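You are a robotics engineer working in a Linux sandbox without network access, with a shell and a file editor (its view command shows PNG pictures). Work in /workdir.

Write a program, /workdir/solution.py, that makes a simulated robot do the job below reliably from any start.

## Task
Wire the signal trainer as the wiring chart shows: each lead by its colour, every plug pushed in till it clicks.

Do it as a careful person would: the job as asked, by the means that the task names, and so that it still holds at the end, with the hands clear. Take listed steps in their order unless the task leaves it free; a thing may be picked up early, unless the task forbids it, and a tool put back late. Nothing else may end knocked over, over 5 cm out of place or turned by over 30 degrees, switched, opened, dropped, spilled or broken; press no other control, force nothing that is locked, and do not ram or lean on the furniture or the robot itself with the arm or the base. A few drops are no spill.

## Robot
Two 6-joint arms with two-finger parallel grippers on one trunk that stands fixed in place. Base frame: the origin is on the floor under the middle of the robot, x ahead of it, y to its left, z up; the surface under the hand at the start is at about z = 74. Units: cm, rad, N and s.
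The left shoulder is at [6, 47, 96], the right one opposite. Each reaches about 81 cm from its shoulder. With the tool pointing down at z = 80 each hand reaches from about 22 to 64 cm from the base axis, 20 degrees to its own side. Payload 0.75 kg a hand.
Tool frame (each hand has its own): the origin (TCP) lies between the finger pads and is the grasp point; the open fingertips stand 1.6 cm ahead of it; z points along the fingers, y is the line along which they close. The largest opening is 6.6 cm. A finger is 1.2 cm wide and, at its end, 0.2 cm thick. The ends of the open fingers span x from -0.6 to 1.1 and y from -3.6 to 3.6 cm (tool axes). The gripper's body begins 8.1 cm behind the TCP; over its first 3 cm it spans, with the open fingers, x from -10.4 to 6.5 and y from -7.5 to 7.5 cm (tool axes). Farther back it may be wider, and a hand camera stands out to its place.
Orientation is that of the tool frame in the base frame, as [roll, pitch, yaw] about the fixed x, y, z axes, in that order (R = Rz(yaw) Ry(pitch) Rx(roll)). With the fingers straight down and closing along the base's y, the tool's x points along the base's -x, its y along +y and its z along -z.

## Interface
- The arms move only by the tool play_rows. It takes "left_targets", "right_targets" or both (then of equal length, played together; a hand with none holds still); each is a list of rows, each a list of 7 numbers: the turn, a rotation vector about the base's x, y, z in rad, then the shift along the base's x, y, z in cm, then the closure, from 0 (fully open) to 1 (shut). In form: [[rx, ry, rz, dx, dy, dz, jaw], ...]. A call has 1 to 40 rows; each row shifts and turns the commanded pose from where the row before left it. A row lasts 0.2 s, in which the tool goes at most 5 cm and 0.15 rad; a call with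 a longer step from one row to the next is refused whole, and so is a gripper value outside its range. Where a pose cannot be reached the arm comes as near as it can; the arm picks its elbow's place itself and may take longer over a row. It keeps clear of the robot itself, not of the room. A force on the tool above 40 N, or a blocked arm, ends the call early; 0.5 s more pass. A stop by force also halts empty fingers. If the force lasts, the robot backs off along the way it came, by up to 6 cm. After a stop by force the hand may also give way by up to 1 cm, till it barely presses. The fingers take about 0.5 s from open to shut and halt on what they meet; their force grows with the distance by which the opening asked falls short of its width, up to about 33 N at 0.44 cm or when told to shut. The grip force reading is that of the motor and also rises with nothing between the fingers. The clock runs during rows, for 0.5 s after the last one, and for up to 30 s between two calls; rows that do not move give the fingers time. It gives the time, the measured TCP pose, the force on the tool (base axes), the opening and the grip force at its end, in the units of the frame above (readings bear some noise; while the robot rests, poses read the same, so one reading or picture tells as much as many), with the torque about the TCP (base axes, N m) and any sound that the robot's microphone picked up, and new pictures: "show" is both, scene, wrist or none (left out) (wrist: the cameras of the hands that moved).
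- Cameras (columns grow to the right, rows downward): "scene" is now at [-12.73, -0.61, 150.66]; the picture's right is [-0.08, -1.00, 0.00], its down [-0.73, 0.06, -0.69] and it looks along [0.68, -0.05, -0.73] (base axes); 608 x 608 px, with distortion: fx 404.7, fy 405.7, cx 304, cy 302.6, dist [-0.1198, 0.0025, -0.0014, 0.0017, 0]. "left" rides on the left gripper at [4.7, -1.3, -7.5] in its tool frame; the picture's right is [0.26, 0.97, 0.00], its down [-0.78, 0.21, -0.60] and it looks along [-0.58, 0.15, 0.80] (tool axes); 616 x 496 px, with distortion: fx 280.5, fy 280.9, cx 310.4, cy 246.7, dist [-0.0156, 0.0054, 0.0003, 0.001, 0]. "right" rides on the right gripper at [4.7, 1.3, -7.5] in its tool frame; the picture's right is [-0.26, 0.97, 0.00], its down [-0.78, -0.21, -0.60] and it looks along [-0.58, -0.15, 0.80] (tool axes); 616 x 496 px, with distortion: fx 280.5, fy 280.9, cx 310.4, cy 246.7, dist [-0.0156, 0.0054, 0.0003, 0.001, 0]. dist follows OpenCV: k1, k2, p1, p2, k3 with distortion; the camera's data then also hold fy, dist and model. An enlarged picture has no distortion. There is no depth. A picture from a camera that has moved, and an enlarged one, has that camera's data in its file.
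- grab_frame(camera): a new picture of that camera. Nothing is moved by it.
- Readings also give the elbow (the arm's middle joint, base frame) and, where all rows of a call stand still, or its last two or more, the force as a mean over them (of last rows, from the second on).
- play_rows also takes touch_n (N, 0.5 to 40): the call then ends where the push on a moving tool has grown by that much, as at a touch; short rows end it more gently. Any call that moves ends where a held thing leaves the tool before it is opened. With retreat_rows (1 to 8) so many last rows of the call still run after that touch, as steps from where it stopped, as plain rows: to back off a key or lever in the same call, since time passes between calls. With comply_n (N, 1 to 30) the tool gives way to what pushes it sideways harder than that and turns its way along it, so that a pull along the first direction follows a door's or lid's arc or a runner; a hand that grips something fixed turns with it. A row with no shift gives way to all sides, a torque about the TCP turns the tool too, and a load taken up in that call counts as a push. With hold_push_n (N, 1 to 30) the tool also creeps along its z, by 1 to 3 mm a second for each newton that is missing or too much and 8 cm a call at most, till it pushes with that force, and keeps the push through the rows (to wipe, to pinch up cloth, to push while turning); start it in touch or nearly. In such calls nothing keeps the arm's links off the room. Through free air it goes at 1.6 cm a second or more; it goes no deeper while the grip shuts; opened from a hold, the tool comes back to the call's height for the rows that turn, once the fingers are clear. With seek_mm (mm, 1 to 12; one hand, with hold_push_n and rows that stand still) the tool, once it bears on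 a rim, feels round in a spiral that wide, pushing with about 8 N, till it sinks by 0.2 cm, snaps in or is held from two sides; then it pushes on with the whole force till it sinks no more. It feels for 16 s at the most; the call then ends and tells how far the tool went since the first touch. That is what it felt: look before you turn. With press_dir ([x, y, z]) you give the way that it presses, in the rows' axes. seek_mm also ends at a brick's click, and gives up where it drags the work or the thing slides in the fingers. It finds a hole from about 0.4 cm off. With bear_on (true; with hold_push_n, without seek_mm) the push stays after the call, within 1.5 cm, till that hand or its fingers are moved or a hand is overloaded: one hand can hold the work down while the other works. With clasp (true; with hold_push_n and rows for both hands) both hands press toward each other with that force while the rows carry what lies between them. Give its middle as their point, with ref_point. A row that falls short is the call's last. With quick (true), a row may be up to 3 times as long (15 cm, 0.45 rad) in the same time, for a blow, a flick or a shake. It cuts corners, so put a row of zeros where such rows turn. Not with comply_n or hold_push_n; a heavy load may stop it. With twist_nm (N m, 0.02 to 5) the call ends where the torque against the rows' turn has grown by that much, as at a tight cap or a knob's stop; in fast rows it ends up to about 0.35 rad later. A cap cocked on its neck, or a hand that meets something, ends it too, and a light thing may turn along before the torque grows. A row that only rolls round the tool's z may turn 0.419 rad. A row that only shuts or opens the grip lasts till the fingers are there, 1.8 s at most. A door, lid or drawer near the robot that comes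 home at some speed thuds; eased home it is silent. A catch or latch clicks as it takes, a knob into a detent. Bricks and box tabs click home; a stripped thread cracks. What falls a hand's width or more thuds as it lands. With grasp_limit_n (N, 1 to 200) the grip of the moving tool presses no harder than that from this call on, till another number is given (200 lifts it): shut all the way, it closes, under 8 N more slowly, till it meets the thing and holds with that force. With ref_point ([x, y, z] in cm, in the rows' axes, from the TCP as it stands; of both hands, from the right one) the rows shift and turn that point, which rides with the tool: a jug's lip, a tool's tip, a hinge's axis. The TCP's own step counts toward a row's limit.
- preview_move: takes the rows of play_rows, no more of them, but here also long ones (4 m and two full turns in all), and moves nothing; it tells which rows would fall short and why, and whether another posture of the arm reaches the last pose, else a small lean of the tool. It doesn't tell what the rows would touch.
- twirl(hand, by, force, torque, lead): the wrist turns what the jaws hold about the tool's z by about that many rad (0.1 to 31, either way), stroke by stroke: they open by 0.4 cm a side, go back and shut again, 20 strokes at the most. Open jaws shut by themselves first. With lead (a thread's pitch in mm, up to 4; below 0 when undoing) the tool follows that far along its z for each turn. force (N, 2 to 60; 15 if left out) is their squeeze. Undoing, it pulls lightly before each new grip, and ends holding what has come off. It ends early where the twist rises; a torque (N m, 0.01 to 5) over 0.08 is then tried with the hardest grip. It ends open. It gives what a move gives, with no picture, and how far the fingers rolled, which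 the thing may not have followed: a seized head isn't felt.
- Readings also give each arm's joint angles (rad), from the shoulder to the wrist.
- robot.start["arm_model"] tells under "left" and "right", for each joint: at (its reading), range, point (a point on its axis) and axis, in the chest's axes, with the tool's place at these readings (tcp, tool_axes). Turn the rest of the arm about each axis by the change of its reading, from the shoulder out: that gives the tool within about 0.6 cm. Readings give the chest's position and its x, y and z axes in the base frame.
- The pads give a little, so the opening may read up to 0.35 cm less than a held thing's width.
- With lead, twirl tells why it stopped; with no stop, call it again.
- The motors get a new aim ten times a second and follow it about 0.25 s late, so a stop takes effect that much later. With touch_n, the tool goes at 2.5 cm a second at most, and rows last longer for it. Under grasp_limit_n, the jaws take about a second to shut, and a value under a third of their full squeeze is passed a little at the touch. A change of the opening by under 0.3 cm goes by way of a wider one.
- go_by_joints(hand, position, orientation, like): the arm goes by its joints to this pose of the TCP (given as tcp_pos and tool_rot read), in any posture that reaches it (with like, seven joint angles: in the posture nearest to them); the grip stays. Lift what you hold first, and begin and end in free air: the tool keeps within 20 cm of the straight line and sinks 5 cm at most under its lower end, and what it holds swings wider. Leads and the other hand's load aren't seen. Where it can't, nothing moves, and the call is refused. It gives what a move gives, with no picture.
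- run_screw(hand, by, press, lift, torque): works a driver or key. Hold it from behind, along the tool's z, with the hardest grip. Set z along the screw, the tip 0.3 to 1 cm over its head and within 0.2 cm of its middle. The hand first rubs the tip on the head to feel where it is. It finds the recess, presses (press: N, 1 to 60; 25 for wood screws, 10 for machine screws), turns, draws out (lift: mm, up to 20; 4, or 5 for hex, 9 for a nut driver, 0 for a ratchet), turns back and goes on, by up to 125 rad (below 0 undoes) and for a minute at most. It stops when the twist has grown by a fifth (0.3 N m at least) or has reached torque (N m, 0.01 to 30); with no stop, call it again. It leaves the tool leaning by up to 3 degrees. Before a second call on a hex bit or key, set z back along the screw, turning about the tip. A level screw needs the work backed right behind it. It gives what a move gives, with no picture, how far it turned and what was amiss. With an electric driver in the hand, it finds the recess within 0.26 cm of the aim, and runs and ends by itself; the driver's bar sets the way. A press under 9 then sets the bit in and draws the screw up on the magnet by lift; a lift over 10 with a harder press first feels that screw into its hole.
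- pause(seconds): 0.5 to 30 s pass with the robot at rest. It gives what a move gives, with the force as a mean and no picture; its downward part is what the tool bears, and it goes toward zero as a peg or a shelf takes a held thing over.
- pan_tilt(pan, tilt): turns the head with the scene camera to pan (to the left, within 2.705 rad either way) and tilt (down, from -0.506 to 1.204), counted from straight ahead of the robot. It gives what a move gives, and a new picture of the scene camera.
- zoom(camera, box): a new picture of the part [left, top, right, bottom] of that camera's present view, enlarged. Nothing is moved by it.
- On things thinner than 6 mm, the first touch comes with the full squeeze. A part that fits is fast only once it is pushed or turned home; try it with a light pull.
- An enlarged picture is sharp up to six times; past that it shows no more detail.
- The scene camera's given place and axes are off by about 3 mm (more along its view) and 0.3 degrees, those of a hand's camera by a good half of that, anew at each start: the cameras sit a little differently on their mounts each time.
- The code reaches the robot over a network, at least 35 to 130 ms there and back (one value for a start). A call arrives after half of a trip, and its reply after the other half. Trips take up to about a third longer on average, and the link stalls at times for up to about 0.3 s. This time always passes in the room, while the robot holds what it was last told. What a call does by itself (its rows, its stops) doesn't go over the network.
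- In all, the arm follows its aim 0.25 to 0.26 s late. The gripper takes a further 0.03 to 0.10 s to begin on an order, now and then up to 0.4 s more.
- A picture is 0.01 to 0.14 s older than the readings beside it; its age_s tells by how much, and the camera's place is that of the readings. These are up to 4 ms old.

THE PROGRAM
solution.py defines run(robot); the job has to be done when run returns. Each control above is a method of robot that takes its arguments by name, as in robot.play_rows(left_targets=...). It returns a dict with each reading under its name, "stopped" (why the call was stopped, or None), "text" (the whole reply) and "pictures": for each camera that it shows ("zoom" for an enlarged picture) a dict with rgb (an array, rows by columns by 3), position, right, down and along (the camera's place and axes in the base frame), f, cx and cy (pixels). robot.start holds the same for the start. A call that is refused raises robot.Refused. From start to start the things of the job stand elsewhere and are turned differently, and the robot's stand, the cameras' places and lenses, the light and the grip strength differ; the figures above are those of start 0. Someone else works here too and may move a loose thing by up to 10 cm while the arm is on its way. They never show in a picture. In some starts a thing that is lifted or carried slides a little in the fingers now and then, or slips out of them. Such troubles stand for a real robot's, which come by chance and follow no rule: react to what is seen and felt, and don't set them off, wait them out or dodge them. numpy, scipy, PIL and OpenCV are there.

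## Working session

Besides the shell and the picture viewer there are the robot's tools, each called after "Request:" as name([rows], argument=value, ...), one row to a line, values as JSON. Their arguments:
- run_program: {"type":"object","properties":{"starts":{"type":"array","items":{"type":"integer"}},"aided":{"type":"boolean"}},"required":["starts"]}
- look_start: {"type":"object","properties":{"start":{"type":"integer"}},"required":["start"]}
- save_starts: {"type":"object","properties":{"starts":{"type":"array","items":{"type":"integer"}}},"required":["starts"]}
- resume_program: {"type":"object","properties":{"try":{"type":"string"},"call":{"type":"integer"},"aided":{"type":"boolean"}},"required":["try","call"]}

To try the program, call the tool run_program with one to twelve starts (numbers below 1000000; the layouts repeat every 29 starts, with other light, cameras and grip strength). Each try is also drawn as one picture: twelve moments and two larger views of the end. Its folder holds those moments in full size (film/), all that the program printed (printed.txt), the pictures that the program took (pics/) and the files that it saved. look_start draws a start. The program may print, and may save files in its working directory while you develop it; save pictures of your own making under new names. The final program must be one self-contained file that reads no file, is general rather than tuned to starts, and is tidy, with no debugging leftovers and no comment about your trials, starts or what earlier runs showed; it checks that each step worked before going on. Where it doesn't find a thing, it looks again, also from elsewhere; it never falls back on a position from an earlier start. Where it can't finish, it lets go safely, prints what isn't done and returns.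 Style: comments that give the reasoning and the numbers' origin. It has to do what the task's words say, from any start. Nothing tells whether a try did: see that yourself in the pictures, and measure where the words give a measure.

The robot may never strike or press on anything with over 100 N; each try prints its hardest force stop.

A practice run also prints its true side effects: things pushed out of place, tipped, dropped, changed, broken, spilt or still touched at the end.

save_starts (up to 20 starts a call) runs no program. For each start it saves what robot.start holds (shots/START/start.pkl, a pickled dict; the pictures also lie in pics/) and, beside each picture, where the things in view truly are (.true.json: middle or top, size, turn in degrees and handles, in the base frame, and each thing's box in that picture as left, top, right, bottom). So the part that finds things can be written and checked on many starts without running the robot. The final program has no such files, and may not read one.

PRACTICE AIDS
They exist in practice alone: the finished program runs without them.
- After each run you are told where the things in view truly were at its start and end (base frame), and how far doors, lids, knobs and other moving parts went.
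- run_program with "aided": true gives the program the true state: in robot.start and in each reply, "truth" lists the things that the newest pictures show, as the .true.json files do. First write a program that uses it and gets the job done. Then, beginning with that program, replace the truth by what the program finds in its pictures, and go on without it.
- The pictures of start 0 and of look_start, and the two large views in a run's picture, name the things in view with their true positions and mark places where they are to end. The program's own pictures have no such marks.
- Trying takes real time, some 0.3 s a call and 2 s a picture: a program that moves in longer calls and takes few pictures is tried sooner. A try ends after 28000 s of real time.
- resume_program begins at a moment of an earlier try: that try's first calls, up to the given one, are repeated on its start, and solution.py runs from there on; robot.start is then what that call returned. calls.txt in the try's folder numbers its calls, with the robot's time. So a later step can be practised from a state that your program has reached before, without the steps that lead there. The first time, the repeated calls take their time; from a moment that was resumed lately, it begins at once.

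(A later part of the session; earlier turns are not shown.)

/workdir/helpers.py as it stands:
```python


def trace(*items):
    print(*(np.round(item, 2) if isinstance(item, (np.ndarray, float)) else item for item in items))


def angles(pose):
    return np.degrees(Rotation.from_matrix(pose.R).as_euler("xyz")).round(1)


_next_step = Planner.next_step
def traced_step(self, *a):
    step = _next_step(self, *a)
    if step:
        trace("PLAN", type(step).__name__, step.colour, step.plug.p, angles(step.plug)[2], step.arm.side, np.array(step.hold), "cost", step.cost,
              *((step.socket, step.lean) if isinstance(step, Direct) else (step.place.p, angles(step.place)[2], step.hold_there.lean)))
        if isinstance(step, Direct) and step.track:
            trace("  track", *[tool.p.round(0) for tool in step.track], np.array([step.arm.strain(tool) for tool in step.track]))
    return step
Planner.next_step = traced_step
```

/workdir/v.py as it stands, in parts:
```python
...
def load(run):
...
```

```bash
cd /workdir && cat src/g_plan.py
```

```text
# ---------------------------------------------------------------- how to hold a plug, and where

GRIP_OPENING = 2.4       # leaves 5 mm on each side of a plug's body
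CONE_OPENING = 1.6       # and the same beside its cone
GRIP_PLACES = (0, -0.7, 0.9, -2.7, -3.5)      # along a plug; only the first two will do for pushing it in
# A plug goes in with the hand's camera over its pin.  The fingers then have to slant by this much
# for the camera to stay in front of the trainer; more would put the hand's bracket on the bench.
PLUG_IN_PITCH = np.radians(28)
# Places of the pin's tip (before the socket, outward from it, over it) from which the hand's camera
# sees the socket and its label beside the pin.  The camera is rolled, and sees farther inward.
LOOKOUTS = ((2.7, 1.5, 6.0), (1.2, 2.6, 6.0), (4.2, 2.0, 6.0))
HOVER = 9.0
HANGING = BENCH + LEAD_SPAN + PIN_TIP      # height of a held plug when the pin of the other just touches
LAID_LENGTH = 40.0       # the hand's way over the bench while it lets a lead down; a little taut
TRAIL = 6.5              # the stiff lead hangs so far behind the plug that is held level
ROBOT_FRONT, ROBOT_TOP = 18.3, 83.5      # the robot's own base plate, measured from a hand's camera

# over: the camera is on the pin's side.  pitch: the fingers slant toward the pin.  lean: the hand
# rolls about the plug, to its left.  at: where along the plug the pads meet it.  back: how far the
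# plug is first drawn back, from under a strand that lies across it.  crowded: a strand lies by the pads.
Hold = namedtuple("Hold", "over pitch lean at back crowded", defaults=[0, False])


def opening_for(at):
    return CONE_OPENING if at < -2.5 else GRIP_OPENING


@functools.cache
def tool_on_plug(hold):
    """The tool's pose in the frame of a lying plug, with a fingertip just on the bench."""
    rolled = turn([-hold.lean, 0, 0])
    axes = rolled @ turn([0, -hold.pitch, 0]) @ np.diag([1, -1, -1] if hold.over else [-1, 1, -1])
    lowest = (np.vstack(fingers(opening_for(hold.at))) @ axes.T)[:, 2].min()
    pads = axes @ [0.27, 0, 1.0]
    return Pose(rolled @ [hold.at - pads[0], 0, (-BODY_SIDE - lowest) / np.cos(hold.lean)], axes)


def raised(plug, hold, height):
    """The tool's pose so high over its grasp of a plug, the plug staying between the fingers."""
    return plug.upright() @ tool_on_plug(hold).shifted(turn([-hold.lean, 0, 0]) @ UP * height)


def lifted_off(plug, hold):
    """The tool's pose once it has taken a plug up."""
    return raised(plug, hold, 3.0).shifted(-hold.back * plug.upright().R[:, 0])


def plug_before(socket, lean, gap, rise=0.0):
    """A plug's pose with its pin so far in front of a socket; a gap below 0 is inside it."""
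    return socket @ Pose([-PIN_TIP - gap, 0, rise], turn([-lean, 0, 0]))


def plug_looking(socket, lean, arm, lookout):
    gap, aside, rise = lookout
    return plug_before(socket, lean, gap) @ Pose([0, aside * arm.outward, rise], np.eye(3))


def between(*corners):
    """Points about 1 cm apart along the lines from corner to corner."""
    corners = np.array(corners, float)
    return np.vstack([np.linspace(a, b, int(np.linalg.norm(b - a)) + 2) for a, b in zip(corners, corners[1:])])


# The hand behind its fingers, from the job sheet: finger rails, camera, bracket and motor.
HAND = np.vstack([between([x, -y, z], [x, y, z], [-x2, y, z], [-x2, -y, z], [x, -y, z]) for x, x2, y, z in (
    (2.5, 2.5, 7.5, -8.1), (2.5, 2.5, 7.5, -11), (6.5, 10.4, 2.6, -8.1), (6.5, 10.4, 2.6, -13), (3, 3, 3, -20))])


class Room:
    """What a hand has to keep clear of, as boxes in the trainer's frame."""

    def __init__(self, face, filled):
        self.frame, floor = face.frame, BENCH - SOCKET_HEIGHT
        left, right = face.places.max() + 3.2, face.places.min() - 3.2
        boxes = [([0, right, floor], [8, left, TRAINER_TOP - SOCKET_HEIGHT]),
                 ([2, right, floor], [8, left, TRAINER_TOP + 2.3 - SOCKET_HEIGHT]),     # button, sensors, lamp
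                 ([6, -200, floor], [60, 200, 60])]                                     # the charts behind it
        boxes += [([CONE_END - BODY_HALF - 1, y - 0.8, -0.8], [0, y + 0.8, 0.8]) for y in face.places[list(filled)]]
        self.low, self.high = map(np.array, zip(*boxes))

    def clearance(self, tool, opening, held=None):
        """The least gap between hand and room, after allowing for a slant that is 3 degrees off."""
        blades = [between(*((x, side * (opening / 2 + thick), z) for x, z, thick in (*FINGER[0], FINGER[0][0])))
                  for side in (-1, 1)]
        load = [] if held is None else [held.out(between([CONE_END, 0, -BODY_SIDE], [PIN_TIP, 0, -BODY_SIDE]))]
        own = np.vstack([HAND, *blades, *load])
        points = tool.out(own)
        local = self.frame.into(points)[:, None]
        gaps = np.maximum(self.low - local, local - self.high).max(-1).min(-1)
        gaps = np.minimum(gaps, np.maximum(points[:, 0] - ROBOT_FRONT, points[:, 2] - ROBOT_TOP))
        gaps[:len(HAND)] = np.minimum(gaps[:len(HAND)], points[:len(HAND), 2] - BENCH)
        return np.min(gaps - 0.05 * np.linalg.norm(own, axis=1))


Direct = namedtuple("Direct", "cost colour plug arm hold socket lean track")
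Relay = namedtuple("Relay", "cost colour plug arm hold place hold_there")
PLUG_IN_HOLD = Hold(True, PLUG_IN_PITCH, 0, 0)


def remembered(method):
    """For a planner's answers, which hold as long as its one look at the bench does."""
    @functools.wraps(method)
    def answer(self, *question):
        if (method, question) not in self.memory:
            self.memory[method, question] = method(self, *question)
        return self.memory[method, question]
    return answer


class Planner:
    """Chooses the next plug, with hand and hold, from what one look at the bench shows.

    A lead that lies under another and is carried back over it hooks into it, and both go taut.  So
    each lead is first drawn out by one plug till it hangs free, is laid down on top of the others on
    the way to its socket, and is finished before the next one is begun.

    A plug goes straight into its socket where one hand can do that.  Otherwise it is first laid
    down again, pointing at the trainer, where the hand for that socket can take it."""

    def __init__(self, arms, face, room, bench, past):
        """past holds the steps that put no plug in; they are not repeated lightly."""
        self.arms, self.face, self.room, self.bench, self.past = arms, face, room, bench, past
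        self.memory = {}

    def tried(self, colour, plug, within):
        return [old for old in self.past if old.colour == colour and np.linalg.norm(old.plug.p - plug.p) < within]

    @remembered
    def socket_ways(self, index):
        """(cost, arm, lean) of each arm's easiest way to push a plug into a socket, the best first."""
        socket, held, best = self.face.socket(index), tool_on_plug(PLUG_IN_HOLD), []
        for arm in self.arms:
            ways = []
            for lean in np.radians(np.arange(-35, 36, 5)):
                tools = [plug @ held for plug in (plug_looking(socket, lean, arm, LOOKOUTS[0]),
                                                  plug_before(socket, lean, 3), plug_before(socket, lean, -PIN_DEPTH))]
                strain = max(arm.strain(tool) for tool in tools)
                if strain < 1.1 and self.room.clearance(tools[-1], GRIP_OPENING) > 0:
                    ways.append((strain ** 2 + 4 * lean ** 2, arm, lean))
            best += sorted(ways, key=first)[:1]
        return sorted(best, key=first)

    @remembered
    def clutter(self, colour, plug):
        """For each place at which a plug may be held: the cost of what lies in the fingers' way, back, crowded."""
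        bench = self.bench
        own = cv2.dilate(bench.cover(plug, (BODY, CONE, STUB, PIN)), bench.disc(0.9))
        foreign = np.max([like for other, like in bench.like.items() if other not in (colour, "black")], axis=0)
        taken = np.maximum(foreign, np.maximum(1 - bench.bare, bench.core("black")) * (1 - own) * bench.known)
        # A strand gives way to a finger; what is as wide as a plug stops it.
        solid = cv2.morphologyEx(np.uint8(taken > 0.5), cv2.MORPH_OPEN, bench.disc(1.25))

        def seen(layer, x, y):
            x, y = np.broadcast_arrays(x, y)
            return bench.at(layer, plug.out(np.stack([x, y, np.where(abs(y) < BODY_SIDE, 0.5, -0.3)], -1)))

        found, slant = {}, np.arange(-1.5, 1.6, 0.1)
        for at in GRIP_PLACES:
            pads, ahead = np.arange(at - 1.2, at + 1.05, 0.1)[:, None], np.arange(at + 0.3, PIN_TIP - 0.3, 0.1)[:, None]
            half = opening_for(at) / 2
            strands = seen(taken, pads, np.linspace(-1, 1, 28) * (half + 0.5)).mean()
            blocks = seen(solid, pads, np.outer((-1, 1), half + np.array([-0.1, 0.1, 0.3])).ravel()).mean()
            crossed = np.minimum(seen(taken, ahead + slant, 1.9), seen(taken, ahead - slant, -1.9)).max() > 0.6
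            found[at] = (25 * strands + 30 * blocks + 1.5 * crossed, 5.5 * crossed, strands > 0.07)
        return found

    def overhang(self, tool):
        """How much of the hand hangs low over other work, such as the tray, which is 7 cm high at most."""
        points = tool.out(HAND)
        under = self.bench.at(self.bench.bulky, points * [1, 1, 0] + UP * LYING)
        return float(np.sum(under * (points[:, 2] < BENCH + 8))) / 10

    def holds(self, arm, colour, plug, overs, pitches, places):
        """(cost, hold) for each way in which this arm can pick up a plug, the cheapest first."""
        found, leans = [], np.radians([0, -10, 10, -20, 20, -27, 27])
        for over, pitch, lean, at in itertools.product(overs, pitches, leans, places):
            clutter, *neighbours = self.clutter(colour, plug)[at]
            hold = Hold(over, pitch, lean, at, *neighbours)
            tool = raised(plug, hold, 0)
            strain = max(arm.strain(tool), arm.strain(raised(plug, hold, HOVER)))
            if strain < 1:
                gap = min(self.room.clearance(pose, opening_for(at))
                          for pose in (tool, raised(plug, hold, 3), lifted_off(plug, hold)))
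                if gap > -0.25:
                    failures = sum(abs(old.hold.at - at) < 0.7 for old in self.tried(colour, plug, 1.5))
                    found.append((strain ** 2 + 8 * lean ** 2 + 0.3 * abs(at) + clutter + 1.5 * failures
                                  + 7 * max(0.55 - gap, 0) + 3 * self.overhang(tool), hold))
        return sorted(found, key=first)

    @staticmethod
    def turns_short(arm, start, goal):
        """Whether the hand gets there by the short way round, which does not wind up the lead."""
        return abs(arm.posture(goal).roll - arm.posture(start).roll) < np.pi

    @remembered
    def free_room(self, colour):
        """A map of the distance to anything but this lead."""
        bench = self.bench
        own = cv2.dilate(np.uint8(bench.like[colour] > 0.3), bench.disc(0.9))
        taken = np.uint8((bench.bare < 0.5) & (own == 0) | ~bench.known)
        return cv2.distanceTransform(1 - taken, cv2.DIST_L2, 5) * bench.CELL

    def clear_round(self, colour, plug):
        return self.bench.at(self.free_room(colour), plug.out([[-1.5, 0, 0], [0, 0, 0], [1.5, 0, 0]])).min()

    @staticmethod
    def aloft(arm, place):
        """The easiest pose in which a hand holds a plug high up: about as it goes in, but tipped up."""
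        held = tool_on_plug(PLUG_IN_HOLD)
        tools = [(level_pose(*place, swing * arm.outward).nudged([0, 0, 0, 0, -tip, 0]) @ held, tip + swing)
                 for tip in (0, 0.25, 0.5, 0.75) for swing in (0, 0.3, 0.6)]
        return min(tools, key=lambda option: arm.strain(option[0]) + 0.3 * option[1])[0]

    @remembered
    def laying(self, colour, arm, index, other):
        """(cost, poses) of the best way to let a hanging lead down, toward the socket of its held plug.

        The hand sinks as fast as it goes, first along a clear lane and then toward the socket.  That
        leaves the loose plug in the lane, if it can be on the side of its own socket."""
        socket, toward = self.face.socket(index), np.sign(self.face.places[other] - self.face.places[index])
        ways = []
        for side, back, bend in itertools.product((1, -1), np.arange(15, 29, 1.5), range(-18, 13, 6)):
            rest = np.hypot(back - TRAIL - 6, bend)
            far = side * (bend + LAID_LENGTH - rest)
            loose = socket @ level_pose(-back, far - 4 * side, LYING - SOCKET_HEIGHT, side * 1.3)
            free = self.bench.at(self.free_room(colour), loose.out(between([-4, 0, 0], [4, 0, 0])))
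            tool = raised(loose, PLUG_IN_HOLD, 0)
            onward = min([cost + hand.strain(tool) ** 2 for cost, hand, _ in self.socket_ways(other)] + [4])
            cost = (onward + 5 * (side != toward) + 0.003 * bend ** 2 + 0.25 * np.mean(np.maximum(4 - free, 0) ** 2)
                    + 3 * self.overhang(tool) + 3 * max(2 - self.room.clearance(tool, GRIP_OPENING), 0)
                    + 0.7 * max(BENCH_EDGE + 9 - loose.p[0], 0)
                    + 9 * self.bench.at(self.bench.bulky, loose.out(between([-9, 0, 0], [7, 0, 0]))).max())
            ways.append((cost, socket.out([[TRAIL - back, far, HANGING - SOCKET_HEIGHT],
                                           [TRAIL - back, side * bend, 6 + rest]])))
        best = (np.inf, None)
        for cost, places in sorted(ways, key=first):
            if cost < best[0]:
                track = [self.aloft(arm, place) for place in places]
                best = min(best, (cost + 3 * max(map(arm.strain, track)) ** 4, track), key=first)
        return best

    def drawing(self, arm, plug, hold):
        """Poses that draw a lead out along itself, till its other plug hangs over the highest strand."""
        ahead = plug.R[:, 0] * [0, 1, 0]      # never toward the trainer
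        starts = [raised(plug, hold, 12).shifted(out * ahead) for out in (6, 3, 0)]
        x, y, _ = plug.p + 4 * ahead
        top = [np.clip(x, 34, 44), arm.outward * np.clip(arm.outward * y, 12, 36), HANGING + 6]
        return [min(starts, key=lambda tool: max(arm.strain(tool), 0.7)), self.aloft(arm, top)]

    def socket_costs(self, colour, index, other):
        """(cost, arm, lean, track) for each arm's way to a socket; other is the lead's other open one."""
        for cost, arm, lean in self.socket_ways(index):
            laying, track = (0, []) if other is None else self.laying(colour, arm, index, other)
            yield cost + laying, arm, lean, track

    def direct(self, colour, plug, index, other):
        """The ways to take a plug from where it lies into a socket."""
        for cost, arm, lean, track in self.socket_costs(colour, index, other):
            goal = plug_before(self.face.socket(index), lean, 0) @ tool_on_plug(PLUG_IN_HOLD)
            for more, hold in self.holds(arm, colour, plug, [True], [PLUG_IN_PITCH], GRIP_PLACES[:2])[:4]:
                if abs(hold.lean) < 0.36 and more < 3 and self.turns_short(arm, raised(plug, hold, 0), goal):
                    poses = self.drawing(arm, plug, hold) + track if track else []
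                    yield Direct(cost + more, colour, plug, arm, hold, index, lean, poses)

    def resting_places(self, colour, index, other, anchor):
        """(cost, pose) of clear places from which a plug can go straight into this socket."""
        socket, places = self.face.socket(index), []
        for (cost, arm, *_), back, aside, heading in itertools.product(
                self.socket_costs(colour, index, other), np.arange(11, 28, 2.0), np.arange(-30, 31, 2.5), (0.1, 0.6)):
            plug = socket @ level_pose(-back, aside, LYING - SOCKET_HEIGHT, heading * arm.outward)
            free = self.clear_round(colour, plug)
            if free < 0.5 or anchor is not None and np.linalg.norm(plug.p - anchor) > 0.72 * LEAD_SPAN:
                continue
            if anchor is not None:      # on the wrong side of its seated plug the lead would curl
                cost += 0.3 * max(6 - np.sign(socket.p[1] - anchor[1]) * (plug.p[1] - anchor[1]), 0)
            # The lead is springy and may swing a plug round a little when it is let go.
            strain = max(arm.strain(raised(plug.nudged([0, 0, 0, 0, 0, swing]), PLUG_IN_HOLD, 0))
                         for swing in (-0.35, 0.35))
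            if strain < 1 and self.room.clearance(raised(plug, PLUG_IN_HOLD, 0), GRIP_OPENING) > 1.2:
                places.append((cost + strain ** 2 + 0.03 * np.hypot(back, aside) + 0.5 * max(3.5 - free, 0) ** 2, plug))
        return sorted(places, key=first)

    def refuge(self, step, plug, anchor):
        """(place, hold) for laying down a plug that did not go in; at worst, where it came from."""
        places = [(cost + 0.1 * np.linalg.norm(place.p - plug.p), place, PLUG_IN_HOLD)
                  for cost, place in self.resting_places(step.colour, step.socket, None, anchor)
                  if step.arm.strain(raised(place, PLUG_IN_HOLD, 0)) < 1]
        return min(places + [(20, step.plug, step.hold)], key=first)[1:]

    def aside(self, step):
        """The clearest place a little behind where a plug lay, which gets it out from under a strand."""
        places = [(-1, step.plug)]
        for back, side in ((3, 4.5), (3, -4.5), (6, 3.5), (6, -3.5), (6, 0)):
            place = step.plug.nudged([-back, side, 0, 0, 0, 0])
            tool = raised(place, step.hold, 0)
            clear = self.room.clearance(tool, GRIP_OPENING) > 0.5 and place.p[0] > BENCH_EDGE + 5
            if clear and step.arm.strain(tool) < 1:
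                places.append((self.clear_round(step.colour, place), place))
        return max(places, key=first)[1]

    def relay(self, colour, plug, places):
        """The easiest way of each arm and each side of its hand to lay a plug on one of these places."""
        for arm, over in itertools.product(self.arms, (False, True)):
            holds = self.holds(arm, colour, plug, [over], np.radians([0, -15, 15, 28]), GRIP_PLACES)
            options = []
            for cost, hold in holds[:6]:
                start, found = raised(plug, hold, 0), len(options)
                for (more, place), lean in itertools.product(places, np.radians([0, -18, 18])):
                    there = hold._replace(lean=lean)
                    tool = raised(place, there, 0)
                    strain = max(arm.strain(tool), arm.strain(raised(place, there, 4)))
                    easy = strain < 1 and self.turns_short(arm, start, tool)
                    if easy and self.room.clearance(tool, GRIP_OPENING) > 1:
                        total = (cost + more + strain ** 2 + 5 * lean ** 2 + abs(hold.pitch) + 3 * self.overhang(tool)
                                 + 0.03 * np.linalg.norm(place.p - plug.p))
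                        options.append(Relay(total, colour, plug, arm, hold, place, there))
                    if len(options) > found + 30:
                        break
            yield from sorted(options, key=first)[:1]

    def hazards(self, plugs, seated):
        """For each plug of a loose lead, the cost of the strands that lifting it would take along.

        A loose lead that is lifted too may fall off the bench, so what lies on top goes first.  Of two
        that are twisted together, an end that passes over first comes free; one that passes under
        first winds the other lead round itself."""
        ends = {plug: colour for colour in plugs if colour not in seated for plug in plugs[colour]}
        clear = {plug: self.bench.followed(colour, plug) for plug, colour in ends.items()}
        stops = {plug: points[np.argmax(distances(points, plug.p))] for plug, points in clear.items()}
        buried = [plug for plug, colour in ends.items() if any(
            distances(self.bench.followed(colour, plug, under=seated), end.p).min() > 4 for end in plugs[colour])]
        costs = {}
        for plug, colour in ends.items():
            costs[plug] = np.interp(np.linalg.norm(stops[plug] - plug.p), (8, 20, 35, 40), (4, 1, 0.5, 0))
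            if plug in buried:
                over = any(distances(clear[plug], stops[other]).min() < 1 for other in buried if ends[other] != colour)
                costs[plug] = 3 * costs[plug] + (4 if over else 22)
        return costs

    def next_step(self, plugs, sockets, seated):
        """The best step, or None.  For each colour: its loose plugs, its open sockets, its seated plug."""
        def urgency(colour):
            """A lead with one end in is finished first.  Then the rearmost comes, before loops cover
            it; close under the sockets it would be out of reach once other plugs stand over it."""
            gaps = [-self.face.frame.into(plug.p)[0] for plug in plugs[colour]]
            return 20 if colour in seated else 3 * ramp(min(gaps), 9, 5) - 0.5 * np.mean(gaps)

        def total(step):
            cost = step.cost - urgency(step.colour)
            if isinstance(step, Relay):      # the plug still has to be put in
                cost += 2.5 if step.colour in seated else 4 + 0.15 * np.linalg.norm(step.place.p - step.plug.p)
            same = [old for old in self.tried(step.colour, step.plug, 5) if type(old) is type(step)]
            return cost + 1.5 * len(same) ** 2 + 2 * sum(old.arm is step.arm and old.hold == step.hold for old in same)

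        best, step, hazards = np.inf, None, self.hazards(plugs, seated)
        for colour in sorted((colour for colour in plugs if plugs[colour]), key=urgency, reverse=True):
            pair = sockets[colour]
            ends = list(itertools.permutations(pair)) if len(pair) > 1 else [(*pair, None)]
            for kind, plug, (index, other) in itertools.product((Direct, Relay), plugs[colour], ends):
                extra = hazards.get(plug, 0)
                # Planning is slow, so what would not win even in its best case is left out.
                least = min(map(first, self.socket_costs(colour, index, other)), default=np.inf) + extra
                if least - urgency(colour) + (0 if kind is Direct else 3 if colour in seated else 5) < best:
                    options = (self.direct(colour, plug, index, other) if kind is Direct else
                               self.relay(colour, plug, self.resting_places(colour, index, other, seated.get(colour))))
                    best, step = min([(best, step)] + [(total(way) + extra, way) for way in options], key=first)
        return step
```

```bash
cd /workdir && cat build.py && cat dev.py && cat runs/030_start515/pics/015_zoom.json 2>/dev/null | head -30; ls runs/030_start515/pics | grep png | tr '\n' ' '
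```

```text
import glob,sys,ast
src=''.join(open(f).read() for f in sorted(glob.glob('/workdir/src/[a-z]_*.py')))
helpers=open('/workdir/helpers.py').read()
open('/workdir/lib.py','w').write(src+helpers)
def stripped(src):
    drop=set()
    for n in ast.walk(ast.parse(src)):
        if isinstance(n,ast.Expr) and isinstance(n.value,ast.Call) and getattr(n.value.func,'id','')=='trace':
            drop|=set(range(n.lineno-1,n.end_lineno))
    return ''.join(l for k,l in enumerate(src.splitlines(True)) if k not in drop)
open('/workdir/final_preview.txt','w').write(stripped(src))
if len(sys.argv)>1:
    open('/workdir/solution.py','w').write(stripped(src) if sys.argv[1]=='final' else src+helpers+''.join(open(f).read() for f in sys.argv[1:]))


import pickle, traceback, time
np.set_printoptions(precision=2, suppress=True, linewidth=200)
LOG = []
OUT = open('trace.txt', 'w')
_call = Link.call
def record(item):
    pickle.dump([item], open(f'log{len(LOG) // 200:02d}.pkl', 'ab')); LOG.append(None)
def logged(self, name, **k):
    r = _call(self, name, **k)
    r2 = {a: b for a, b in r.items()}
    if 'pictures' in r2:
        r2['pictures'] = {c: {**p, 'rgb': cv2.imencode('.png', np.ascontiguousarray(p['rgb']))[1].tobytes()} for c, p in r['pictures'].items()}
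    record((name, k, r2))
    if r.get('heard') and r['heard'] != 'snap': trace('HEARD', r['heard'])
    return r
Link.call = logged
def trace(*items):
    print(f'[{len(LOG)-1}]', *(np.round(item, 2) if isinstance(item, (np.ndarray, float)) else item for item in items), file=OUT, flush=True)

_run = run
def run(robot):
    record(('start', {}, robot.start))
    try:
        _run(robot)
    except Exception:
        traceback.print_exc(file=OUT); print('CRASH')
000_left.png 000_right.png 000_scene.png 003_scene.png 004_zoom.png 005_zoom.png 006_zoom.png 007_zoom.png 008_zoom.png 009_zoom.png 010_zoom.png 011_zoom.png 014_left.png 016_zoom.png 027_zoom.png 031_zoom.png 032_zoom.png 038_zoom.png 040_zoom.png 041_zoom.png 044_zoom.png 046_zoom.png 049_zoom.png 065_zoom.png 066_zoom.png 069_left.png 071_zoom.png 079_zoom.png 081_zoom.png 090_zoom.png 096_zoom.png 097_zoom.png 100_left.png 102_zoom.png 109_zoom.png 112_zoom.png 119_zoom.png 125_zoom.png 126_zoom.png 129_left.png 131_zoom.png 154_zoom.png 155_zoom.png 158_left.png 160_zoom.png 170_zoom.png 174_zoom.png 175_zoom.png 177_zoom.png 179_zoom.png 180_zoom.png 182_zoom.png 185_zoom.png 187_zoom.png 201_zoom.png 202_zoom.png 205_right.png 207_zoom.png 218_zoom.png 221_zoom.png 222_zoom.png 227_zoom.png 229_zoom.png 230_zoom.png 232_zoom.png 234_zoom.png 237_zoom.png 251_zoom.png 252_zoom.png 254_right.png 256_zoom.png 268_zoom.png 271_zoom.png 272_zoom.png 274_zoom.png 276_zoom.png 277_zoom.png 279_zoom.png 282_zoom.png 284_zoom.png 298_zoom.png 299_zoom.png 301_right.png 303_zoom.png 315_zoom.png 318_zoom.png 319_zoom.png 323_zoom.png 326_zoom.png 327_zoom.png 329_zoom.png 331_zoom.png 333_zoom.png 347_zoom.png 348_zoom.png 350_right.png 352_zoom.png 364_zoom.png 367_zoom.png 368_zoom.png 370_zoom.png 372_zoom.png 373_zoom.png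 375_zoom.png 377_zoom.png 380_zoom.png 394_zoom.png 395_zoom.png 398_left.png 400_zoom.png 410_zoom.png 413_zoom.png 414_zoom.png 418_zoom.png 421_zoom.png 422_zoom.png 424_zoom.png 426_zoom.png 428_zoom.png 441_zoom.png 442_zoom.png 444_left.png 446_zoom.png 456_zoom.png 459_zoom.png 460_zoom.png 462_zoom.png 464_zoom.png 465_zoom.png 467_zoom.png 470_zoom.png 472_zoom.png 486_zoom.png 487_zoom.png 490_right.png 492_zoom.png 503_zoom.png 506_zoom.png 507_zoom.png 511_zoom.png 513_zoom.png 514_zoom.png 517_zoom.png 519_zoom.png 521_zoom.png 535_zoom.png 536_zoom.png 538_right.png 540_zoom.png 565_zoom.png 566_zoom.png 568_left.png 570_zoom.png 581_zoom.png 584_zoom.png 585_zoom.png 587_zoom.png 589_zoom.png 590_zoom.png 592_zoom.png 594_zoom.png 596_zoom.png 609_zoom.png 610_zoom.png 
```

```bash
cd /workdir && cat > seq.py <<'EOF'
"""Compact list of a try's calls, with each picture's camera position."""
import sys, json, glob, os
d = sys.argv[1]
out, n = [], 0
for line in open(f'{d}/calls.txt'):
    k, t, _, name = line.split()[:4]
    k = int(k)
    js = glob.glob(f'{d}/pics/{k:03d}_*.json')
    if name == 'play_rows' and not js:
        n += 1
        continue
    if n: out.append(f'.{n}'); n = 0
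    if js:
        j = json.load(open(js[0]))
        p = j['position']
        if p[2] > 140:
            if not (out and out[-1].startswith('\n')): out.append(f'\n[{k} {t}s head]')
        else:
            out.append(f"{'G' if name=='grab_frame' else 'z'}{k}" + (f"({os.path.basename(js[0])[4]} {p[0]:.0f},{p[1]:.0f})" if name=='grab_frame' else ''))
    else: out.append(name)
print(' '.join(out))
EOF
for s in 030_start514 030_start515 030_start519 029_start509; do echo == $s; python3 seq.py runs/$s; done
```

```text
== 030_start514
.2 
[3 6.1s head] .1 grab_frame z14 zoom z16 .6 zoom .1 z25 zoom zoom .1 z29 z30 zoom .1 zoom zoom .1 z36 .1 z38 z39 zoom .1 z42 .1 z44 .2 z47 .11 zoom zoom .1 grab_frame .1 zoom .5 
[70 125.7s head] zoom .1 z74 .1 z76 .6 zoom .1 z85 zoom z87 .1 zoom .1 zoom zoom .1 zoom .1 zoom z97 zoom .2 z101 z102 .1 z104 .2 z107 z108 .1 z110 zoom zoom z113 grab_frame z115 zoom .10 zoom .2 
[130 209.5s head] .2 z134 zoom z136 zoom zoom .1 zoom .1 zoom .1 zoom .3 z148 .2 z151 z152 .4 z157 .1 z159 z160 .2 z163 .1 z165 zoom z167 grab_frame .1 zoom .9 zoom .2 zoom zoom .1 zoom .1 zoom zoom 
[190 304.3s head] .1 zoom z194 zoom z196 .9 z206 .2 z209 z210 .1 grab_frame z213 zoom z215 z216 .1 z218 zoom z220 grab_frame z222 zoom .7 zoom .2 zoom zoom .1 
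[237 388.6s head] zoom .1 z241 zoom z243 zoom .1 zoom .1 
[248 406.1s head] .2 z252 .1 z254 .5 zoom zoom z262 grab_frame .1 z265 z266 .4 z271 .1 z273 z274 .1 z276 zoom z278 zoom .1 z281 zoom .1 zoom .1 zoom .1 zoom .4 
[293 475.8s head] .2 z297 .1 z299 .2 zoom zoom .1 grab_frame .1 z307 .2 z310 z311 .1 z313 .1 z315 z316 .2 z319 zoom z321 .1 z323 zoom .1 zoom zoom .1 zoom .1 zoom .1 zoom .4 
[338 553.5s head] .1 z341 .1 z343 .3 zoom zoom .1 grab_frame .1 z352 .3 z356 z357 .3 z361 .1 z363 z364 .1 z366 zoom .1 z369 .1 z371 zoom .1 zoom .1 zoom .1 zoom .6 
[385 619.4s head] .2 z389 .1 z391 zoom .1 grab_frame .1 zoom .5 z402 .2 z405 z406 .1 z408 zoom z410 z411 .1 z413 .1 zoom z416 .1 z418 .1 zoom .1 zoom .8 
[431 692.7s head] .1 z434 zoom .1 G437(z 27,26) .1 zoom .6 z446 zoom .1 z449 z450 zoom .1 zoom z454 zoom z456 z457 zoom .1 z460 .1 z462 .1 z464 .10 zoom 
[476 753.2s head]
== 030_start515
.2 
[3 5.7s head] .1 grab_frame z14 zoom z16 .8 zoom .1 z27 zoom zoom .1 z31 z32 zoom .1 zoom zoom .1 z38 .1 z40 z41 zoom .1 z44 .1 z46 .2 z49 .5 zoom zoom .1 grab_frame .1 zoom .4 
[65 111.3s head] zoom .1 z69 .1 z71 .5 zoom .1 z79 .1 z81 zoom zoom .1 grab_frame .1 zoom .2 z90 .3 zoom .1 
[96 153.8s head] .2 z100 .1 z102 zoom .4 zoom z109 .1 grab_frame z112 zoom .5 z119 .5 
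[125 198.3s head] .2 z129 .1 z131 .2 zoom zoom .1 grab_frame .1 zoom .9 zoom .2 zoom zoom 
[154 240.3s head] .1 zoom z158 .1 z160 .1 zoom .1 zoom .5 z170 .3 z174 z175 .1 z177 zoom z179 G180(z 48,17) .1 z182 .2 z185 .1 z187 .5 zoom .2 zoom zoom .3 
[201 317.5s head] zoom zoom z205 zoom z207 zoom .1 zoom .7 z218 .2 z221 z222 zoom zoom .1 grab_frame z227 zoom z229 z230 .1 z232 .1 z234 .2 z237 .1 zoom .2 zoom zoom .1 zoom .1 zoom zoom .1 zoom 
[251 388.9s head] .1 z254 .1 z256 .10 zoom z268 .1 grab_frame z271 z272 .1 z274 .1 z276 z277 .1 z279 .2 z282 zoom z284 .1 zoom zoom .3 zoom .1 zoom zoom .1 zoom .1 
[298 465.4s head] zoom z301 .1 z303 .9 zoom zoom z315 grab_frame .1 z318 z319 .3 z323 .2 z326 z327 .1 z329 .1 z331 zoom z333 .1 zoom .1 zoom zoom .1 zoom .1 zoom .1 zoom .2 
[347 539.0s head] .1 z350 .1 z352 .5 zoom zoom .1 grab_frame .1 zoom z364 .2 z367 z368 .1 z370 .1 z372 z373 .1 z375 zoom z377 .2 z380 zoom .1 zoom zoom .1 zoom .1 zoom .1 zoom .3 
[394 617.1s head] .2 z398 .1 z400 .1 zoom zoom .1 grab_frame .1 zoom .2 z410 .2 z413 z414 .2 zoom z418 .1 zoom z421 z422 zoom z424 zoom z426 .1 z428 .1 zoom .1 zoom .8 
[441 680.9s head] .1 z444 .1 z446 zoom .1 grab_frame .1 zoom .4 z456 .2 z459 z460 .1 z462 .1 z464 z465 zoom z467 .2 z470 .1 z472 zoom .1 zoom .1 zoom .1 zoom .6 
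[486 762.3s head] .2 z490 .1 z492 zoom zoom .1 grab_frame .1 zoom .4 z503 .2 z506 z507 .3 z511 .1 z513 z514 .2 z517 .1 z519 .1 z521 zoom zoom .1 grab_frame .1 zoom .7 
[535 826.7s head] zoom z538 .1 z540 zoom .1 zoom .1 zoom zoom .1 zoom .1 zoom .1 zoom .12 
[565 866.2s head]
== 030_start519
.2 
[3 5.7s head] .1 grab_frame z14 zoom z16 .20 zoom zoom .1 grab_frame .1 
[42 83.6s head] .2 z46 .1 z48 .3 zoom .2 zoom zoom .3 z60 .1 zoom z63 z64 zoom .1 zoom .1 zoom z70 .1 z72 z73 .2 z76 .1 z78 .2 z81 .6 zoom zoom .1 grab_frame .1 zoom .8 zoom 
[103 178.2s head] zoom zoom z107 zoom z109 zoom zoom .1 zoom .1 zoom .1 zoom .1 z119 .2 z122 z123 .1 z125 .2 z128 z129 .1 z131 zoom z133 .1 grab_frame z136 zoom .9 zoom .2 zoom zoom 
[152 260.7s head] .1 zoom z156 zoom z158 .1 zoom .1 zoom .1 zoom .3 z168 .3 z172 z173 .4 z178 zoom z180 z181 grab_frame z183 zoom .1 z186 .1 z188 .5 zoom .2 zoom zoom .1 zoom .1 zoom zoom 
[204 340.4s head] .1 zoom z208 zoom z210 .9 z220 .2 z223 z224 .1 grab_frame z227 zoom z229 z230 .1 z232 .1 z234 .1 z236 .1 zoom .2 zoom zoom .3 zoom .1 zoom zoom zoom 
[251 423.7s head] .2 z255 .1 z257 .2 zoom zoom .1 grab_frame .1 zoom .1 z267 .2 z270 z271 zoom .3 z276 .1 z278 z279 z280 .2 zoom .2 zoom zoom .3 
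[291 486.6s head] zoom z294 .1 zoom z297 zoom .1 zoom .1 z302 .1 z304 .10 z315 zoom zoom z318 G319(z 42,-5) .1 zoom .2 z324 .1 z326 z327 .1 z329 zoom z331 .1 z333 zoom .1 zoom .1 zoom zoom .1 zoom .1 zoom .1 zoom .4 
[350 582.1s head] .2 z354 .1 z356 .5 zoom zoom .1 G365(z 32,24) .1 zoom z368 z369 .1 z371 .1 z373 z374 .1 z376 .2 z379 zoom z381 .2 zoom .1 zoom zoom .1 zoom .1 zoom .1 zoom .4 
[398 662.1s head] .2 z402 .1 z404 .3 zoom zoom .1 grab_frame .1 z413 .2 z416 z417 .3 z421 zoom .1 z424 z425 zoom z427 zoom z429 zoom z431 .1 zoom .1 zoom .1 zoom .8 
[446 731.0s head] .2 z450 zoom z452 grab_frame .1 zoom .5 z461 .2 z464 z465 .1 z467 zoom z469 z470 .1 z472 .1 z474 zoom z476 zoom .1 zoom .1 zoom .8 
[490 799.1s head] .1 z493 .1 z495 .1 zoom zoom .1 grab_frame .1 zoom .1 z504 .2 z507 z508 .3 zoom z513 .1 z515 z516 .1 z518 .1 z520 zoom z522 zoom .1 zoom .1 zoom .11 
[539 868.5s head] zoom z542
== 029_start509
.2 
[3 5.8s head] .1 grab_frame z14 zoom z16 .8 zoom .1 z27 zoom zoom .1 z31 z32 zoom .1 zoom zoom .1 z38 .1 z40 z41 zoom .1 z44 .1 z46 .2 z49 .8 zoom zoom .1 grab_frame .1 zoom .4 
[68 116.0s head] .2 z72 .1 z74 .11 zoom zoom .1 grab_frame .1 zoom .9 
[101 164.9s head] .1 zoom z105 .1 z107 .1 zoom zoom .1 zoom .1 zoom .1 zoom .1 z118 .2 z121 z122 .1 z124 .2 z127 z128 .1 z130 zoom z132 .1 grab_frame z135 zoom .9 zoom .2 zoom zoom 
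[151 247.1s head] .1 zoom z155 zoom z157 .1 zoom .1 zoom .1 zoom .3 z167 .3 z171 z172 .4 z177 zoom z179 G180(z 48,-25) .1 z182 .2 z185 .1 z187 .14 
[202 327.7s head] zoom zoom z206 grab_frame z208 zoom .9 zoom .2 zoom zoom .1 zoom .1 zoom .1 zoom .1 
[231 371.1s head] .1 zoom z235 zoom z237 zoom .8 z247 .1 zoom z250 z251 grab_frame z253 zoom z255 .2 z258 .1 z260 z261 .1 z263 .1 z265 .1 z267 .7 zoom zoom .1 grab_frame 
[279 467.4s head] .2 z283 .1 z285 .4 zoom .2 zoom z294 .3 zoom .1 zoom zoom .1 zoom .1 zoom .1 
[307 510.2s head] .1 z310 .1 z312 .10 z323 .1 zoom z326 z327 grab_frame .1 zoom z331 .2 z334 z335 .1 z337 .1 z339 zoom z341 .1 zoom zoom .1 zoom .1 zoom zoom .1 zoom .1 zoom .1 zoom .4 
[360 588.1s head] .1 z363 .1 z365 .4 zoom zoom .1 grab_frame .1 zoom z376 .2 z379 z380 .1 z382 .1 z384 z385 .1 z387 .1 z389 .1 z391 .4 zoom zoom .1 grab_frame .1 zoom .5 
[407 665.6s head] .2 z411 .1 z413 zoom zoom .3 zoom .1 zoom zoom .1 zoom .1 zoom .1 zoom .5 
[434 709.5s head] .2 z438 .1 z440 .2 zoom zoom .1 grab_frame .1 zoom .1 z450 .2 z453 z454 .3 z458 zoom z460 z461 zoom zoom z464 zoom z466 zoom z468 .1 zoom .1 zoom .1 zoom .8 
[483 779.6s head] zoom z486 .1 grab_frame z489 zoom .9 z500 .2 z503 z504 .1 z506 .1 z508 z509 zoom z511 .1 z513 .1 z515 .1 zoom .9 
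[527 847.9s head] .1 z530 .1 z532 .5 zoom zoom .1 grab_frame z542 zoom .1 z545 z546 .4 z551 .1 z553 z554 .1 z556 zoom z558 zoom z560 zoom zoom .1 zoom .1 zoom .1 zoom .13 
[582 919.9s head] zoom
```

```bash
cd /workdir && cat > mont.py <<'EOF'
import sys, glob, cv2, numpy as np
d, out, cols = sys.argv[1], sys.argv[2], int(sys.argv[3])
ims = []
for k in sys.argv[4:]:
    f = glob.glob(f'{d}/pics/{int(k):03d}_*.png')[0]
    im = cv2.imread(f); s = min(480 / im.shape[1], 386 / im.shape[0])
    im = cv2.resize(im, None, fx=s, fy=s, interpolation=cv2.INTER_AREA)
    c = np.zeros((388, 482, 3), np.uint8); c[:im.shape[0], :im.shape[1]] = im
    cv2.putText(c, f.split('/')[-1], (4, 18), 0, 0.6, (255, 255, 255), 2); ims.append(c)
while len(ims) % cols: ims.append(np.zeros_like(ims[0]))
cv2.imwrite(out, np.vstack([np.hstack(ims[i:i + cols]) for i in range(0, len(ims), cols)]))
EOF
python3 mont.py runs/030_start515 m515.png 3 69 71 79 81 90 100 102 109 112 119 129 131
for s in 030_start514 030_start519 029_start509; do echo == $s; ls runs/$s/pics | grep png | sed 's/.png//; s/_zoom//' | tr '\n' ' '; echo; done
```

```text
== 030_start514
000_left 000_right 000_scene 003_scene 004 005 006 007 008 009 010 011 014_left 016 025 029 030 036 038 039 042 044 047 070 071 074_left 076 085 087 097 101 102 104 107 108 110 113 115 130 131 134_right 136 148 151 152 157 159 160 163 165 167 190 191 194_right 196 206 209 210 213 215 216 218 220 222 237 238 241_right 243 248 249 252_left 254 262 265 266 271 273 274 276 278 281 293 294 297_left 299 307 310 311 313 315 316 319 321 323 338 339 341_right 343 352 356 357 361 363 364 366 369 371 385 386 389_right 391 402 405 406 408 410 411 413 416 418 431 432 434_left 437 446 449 450 454 456 457 460 462 464 476 477 479_left 481 490 493 494 496 498 499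 501 503 505 519 520 
== 030_start519
000_left 000_right 000_scene 003_scene 004 005 006 007 008 009 010 011 014_left 016 042 043 046_left 048 060 063 064 070 072 073 076 078 081 103 104 107_left 109 119 122 123 125 128 129 131 133 136 152 153 156_right 158 168 172 173 178 180 181 183 186 188 204 205 208_right 210 220 223 224 227 229 230 232 234 236 251 252 255_right 257 267 270 271 276 278 279 280 291 292 294_left 297 302 304 315 318 319 324 326 327 329 331 333 350 351 354_left 356 365 368 369 371 373 374 376 379 381 398 399 402_right 404 413 416 417 421 424 425 427 429 431 446 447 450_right 452 461 464 465 467 469 470 472 474 476 490 491 493_left 495 504 507 508 513 515 516 518 520 522 539 540 542_left 544 554 557 558 560 562 563 565 567 570 584 585 
== 029_start509
000_left 000_right 000_scene 003_scene 004 005 006 007 008 009 010 011 014_right 016 027 031 032 038 040 041 044 046 049 068 069 072_right 074 101 102 105_left 107 118 121 122 124 127 128 130 132 135 151 152 155_right 157 167 171 172 177 179 180 182 185 187 202 203 206_right 208 231 232 235_right 237 247 250 251 253 255 258 260 261 263 265 267 279 280 283_right 285 294 307 308 310_left 312 323 326 327 331 334 335 337 339 341 360 361 363_left 365 376 379 380 382 384 385 387 389 391 407 408 411_right 413 434 435 438_right 440 450 453 454 458 460 461 464 466 468 483 484 486_right 489 500 503 504 506 508 509 511 513 515 527 528 530_left 532 542 545 546 551 553 554 556 558 560 582 583 585_left 587 597 600 601 603 605 606 608 610 612 628 629 
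```

View /workdir/m515.png

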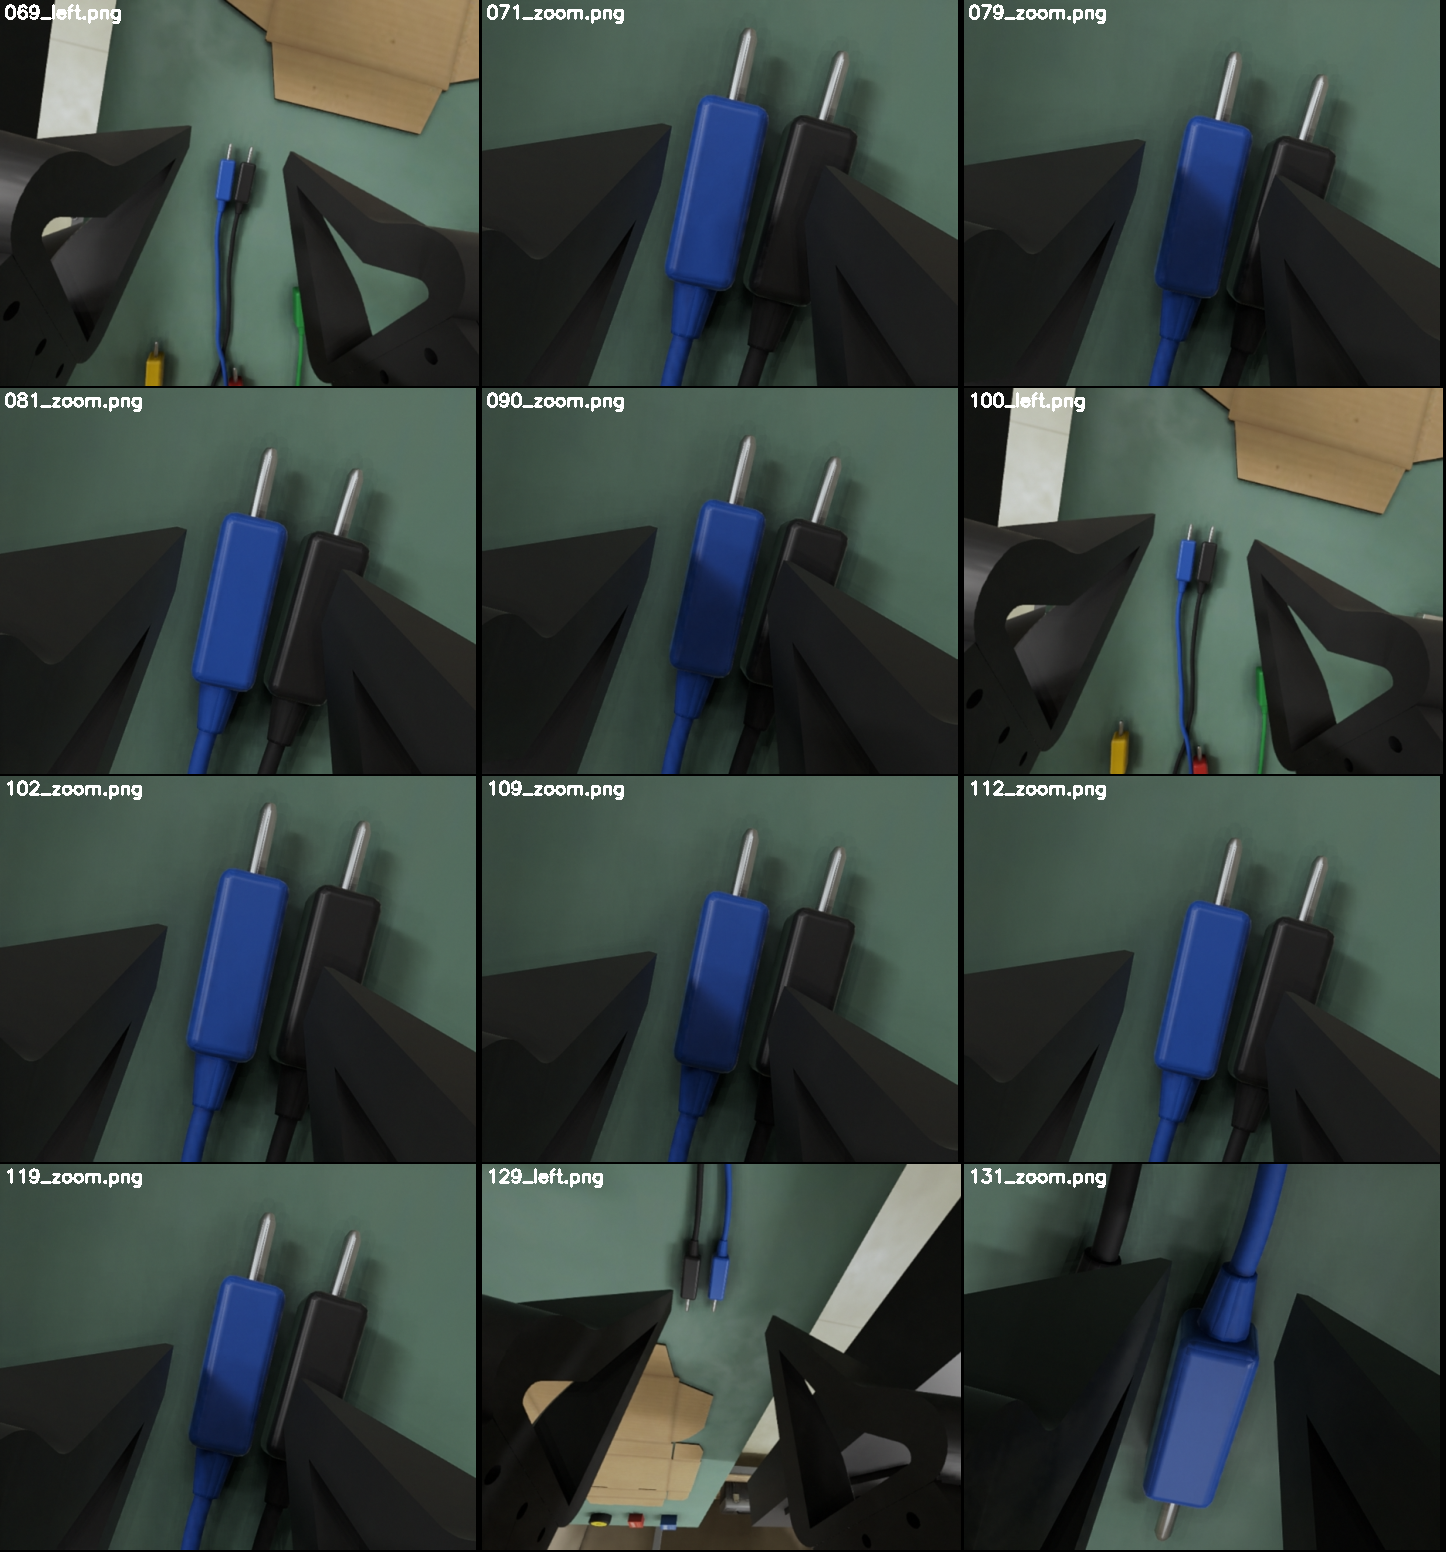

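```bash
cd /workdir && python3 mont.py runs/029_start509 m509.png 3 283 285 294 && python3 mont.py runs/030_start514 m514.png 3 241 243 252 && python3 mont.py runs/030_start519 m519.png 3 270 271 276 278 279 280 && python3 -c "
import cv2, numpy as np
cv2.imwrite('m_all.png', np.vstack([cv2.imread(f) for f in ('m509.png','m514.png','m519.png')]))"
```

```text
(no output)
```

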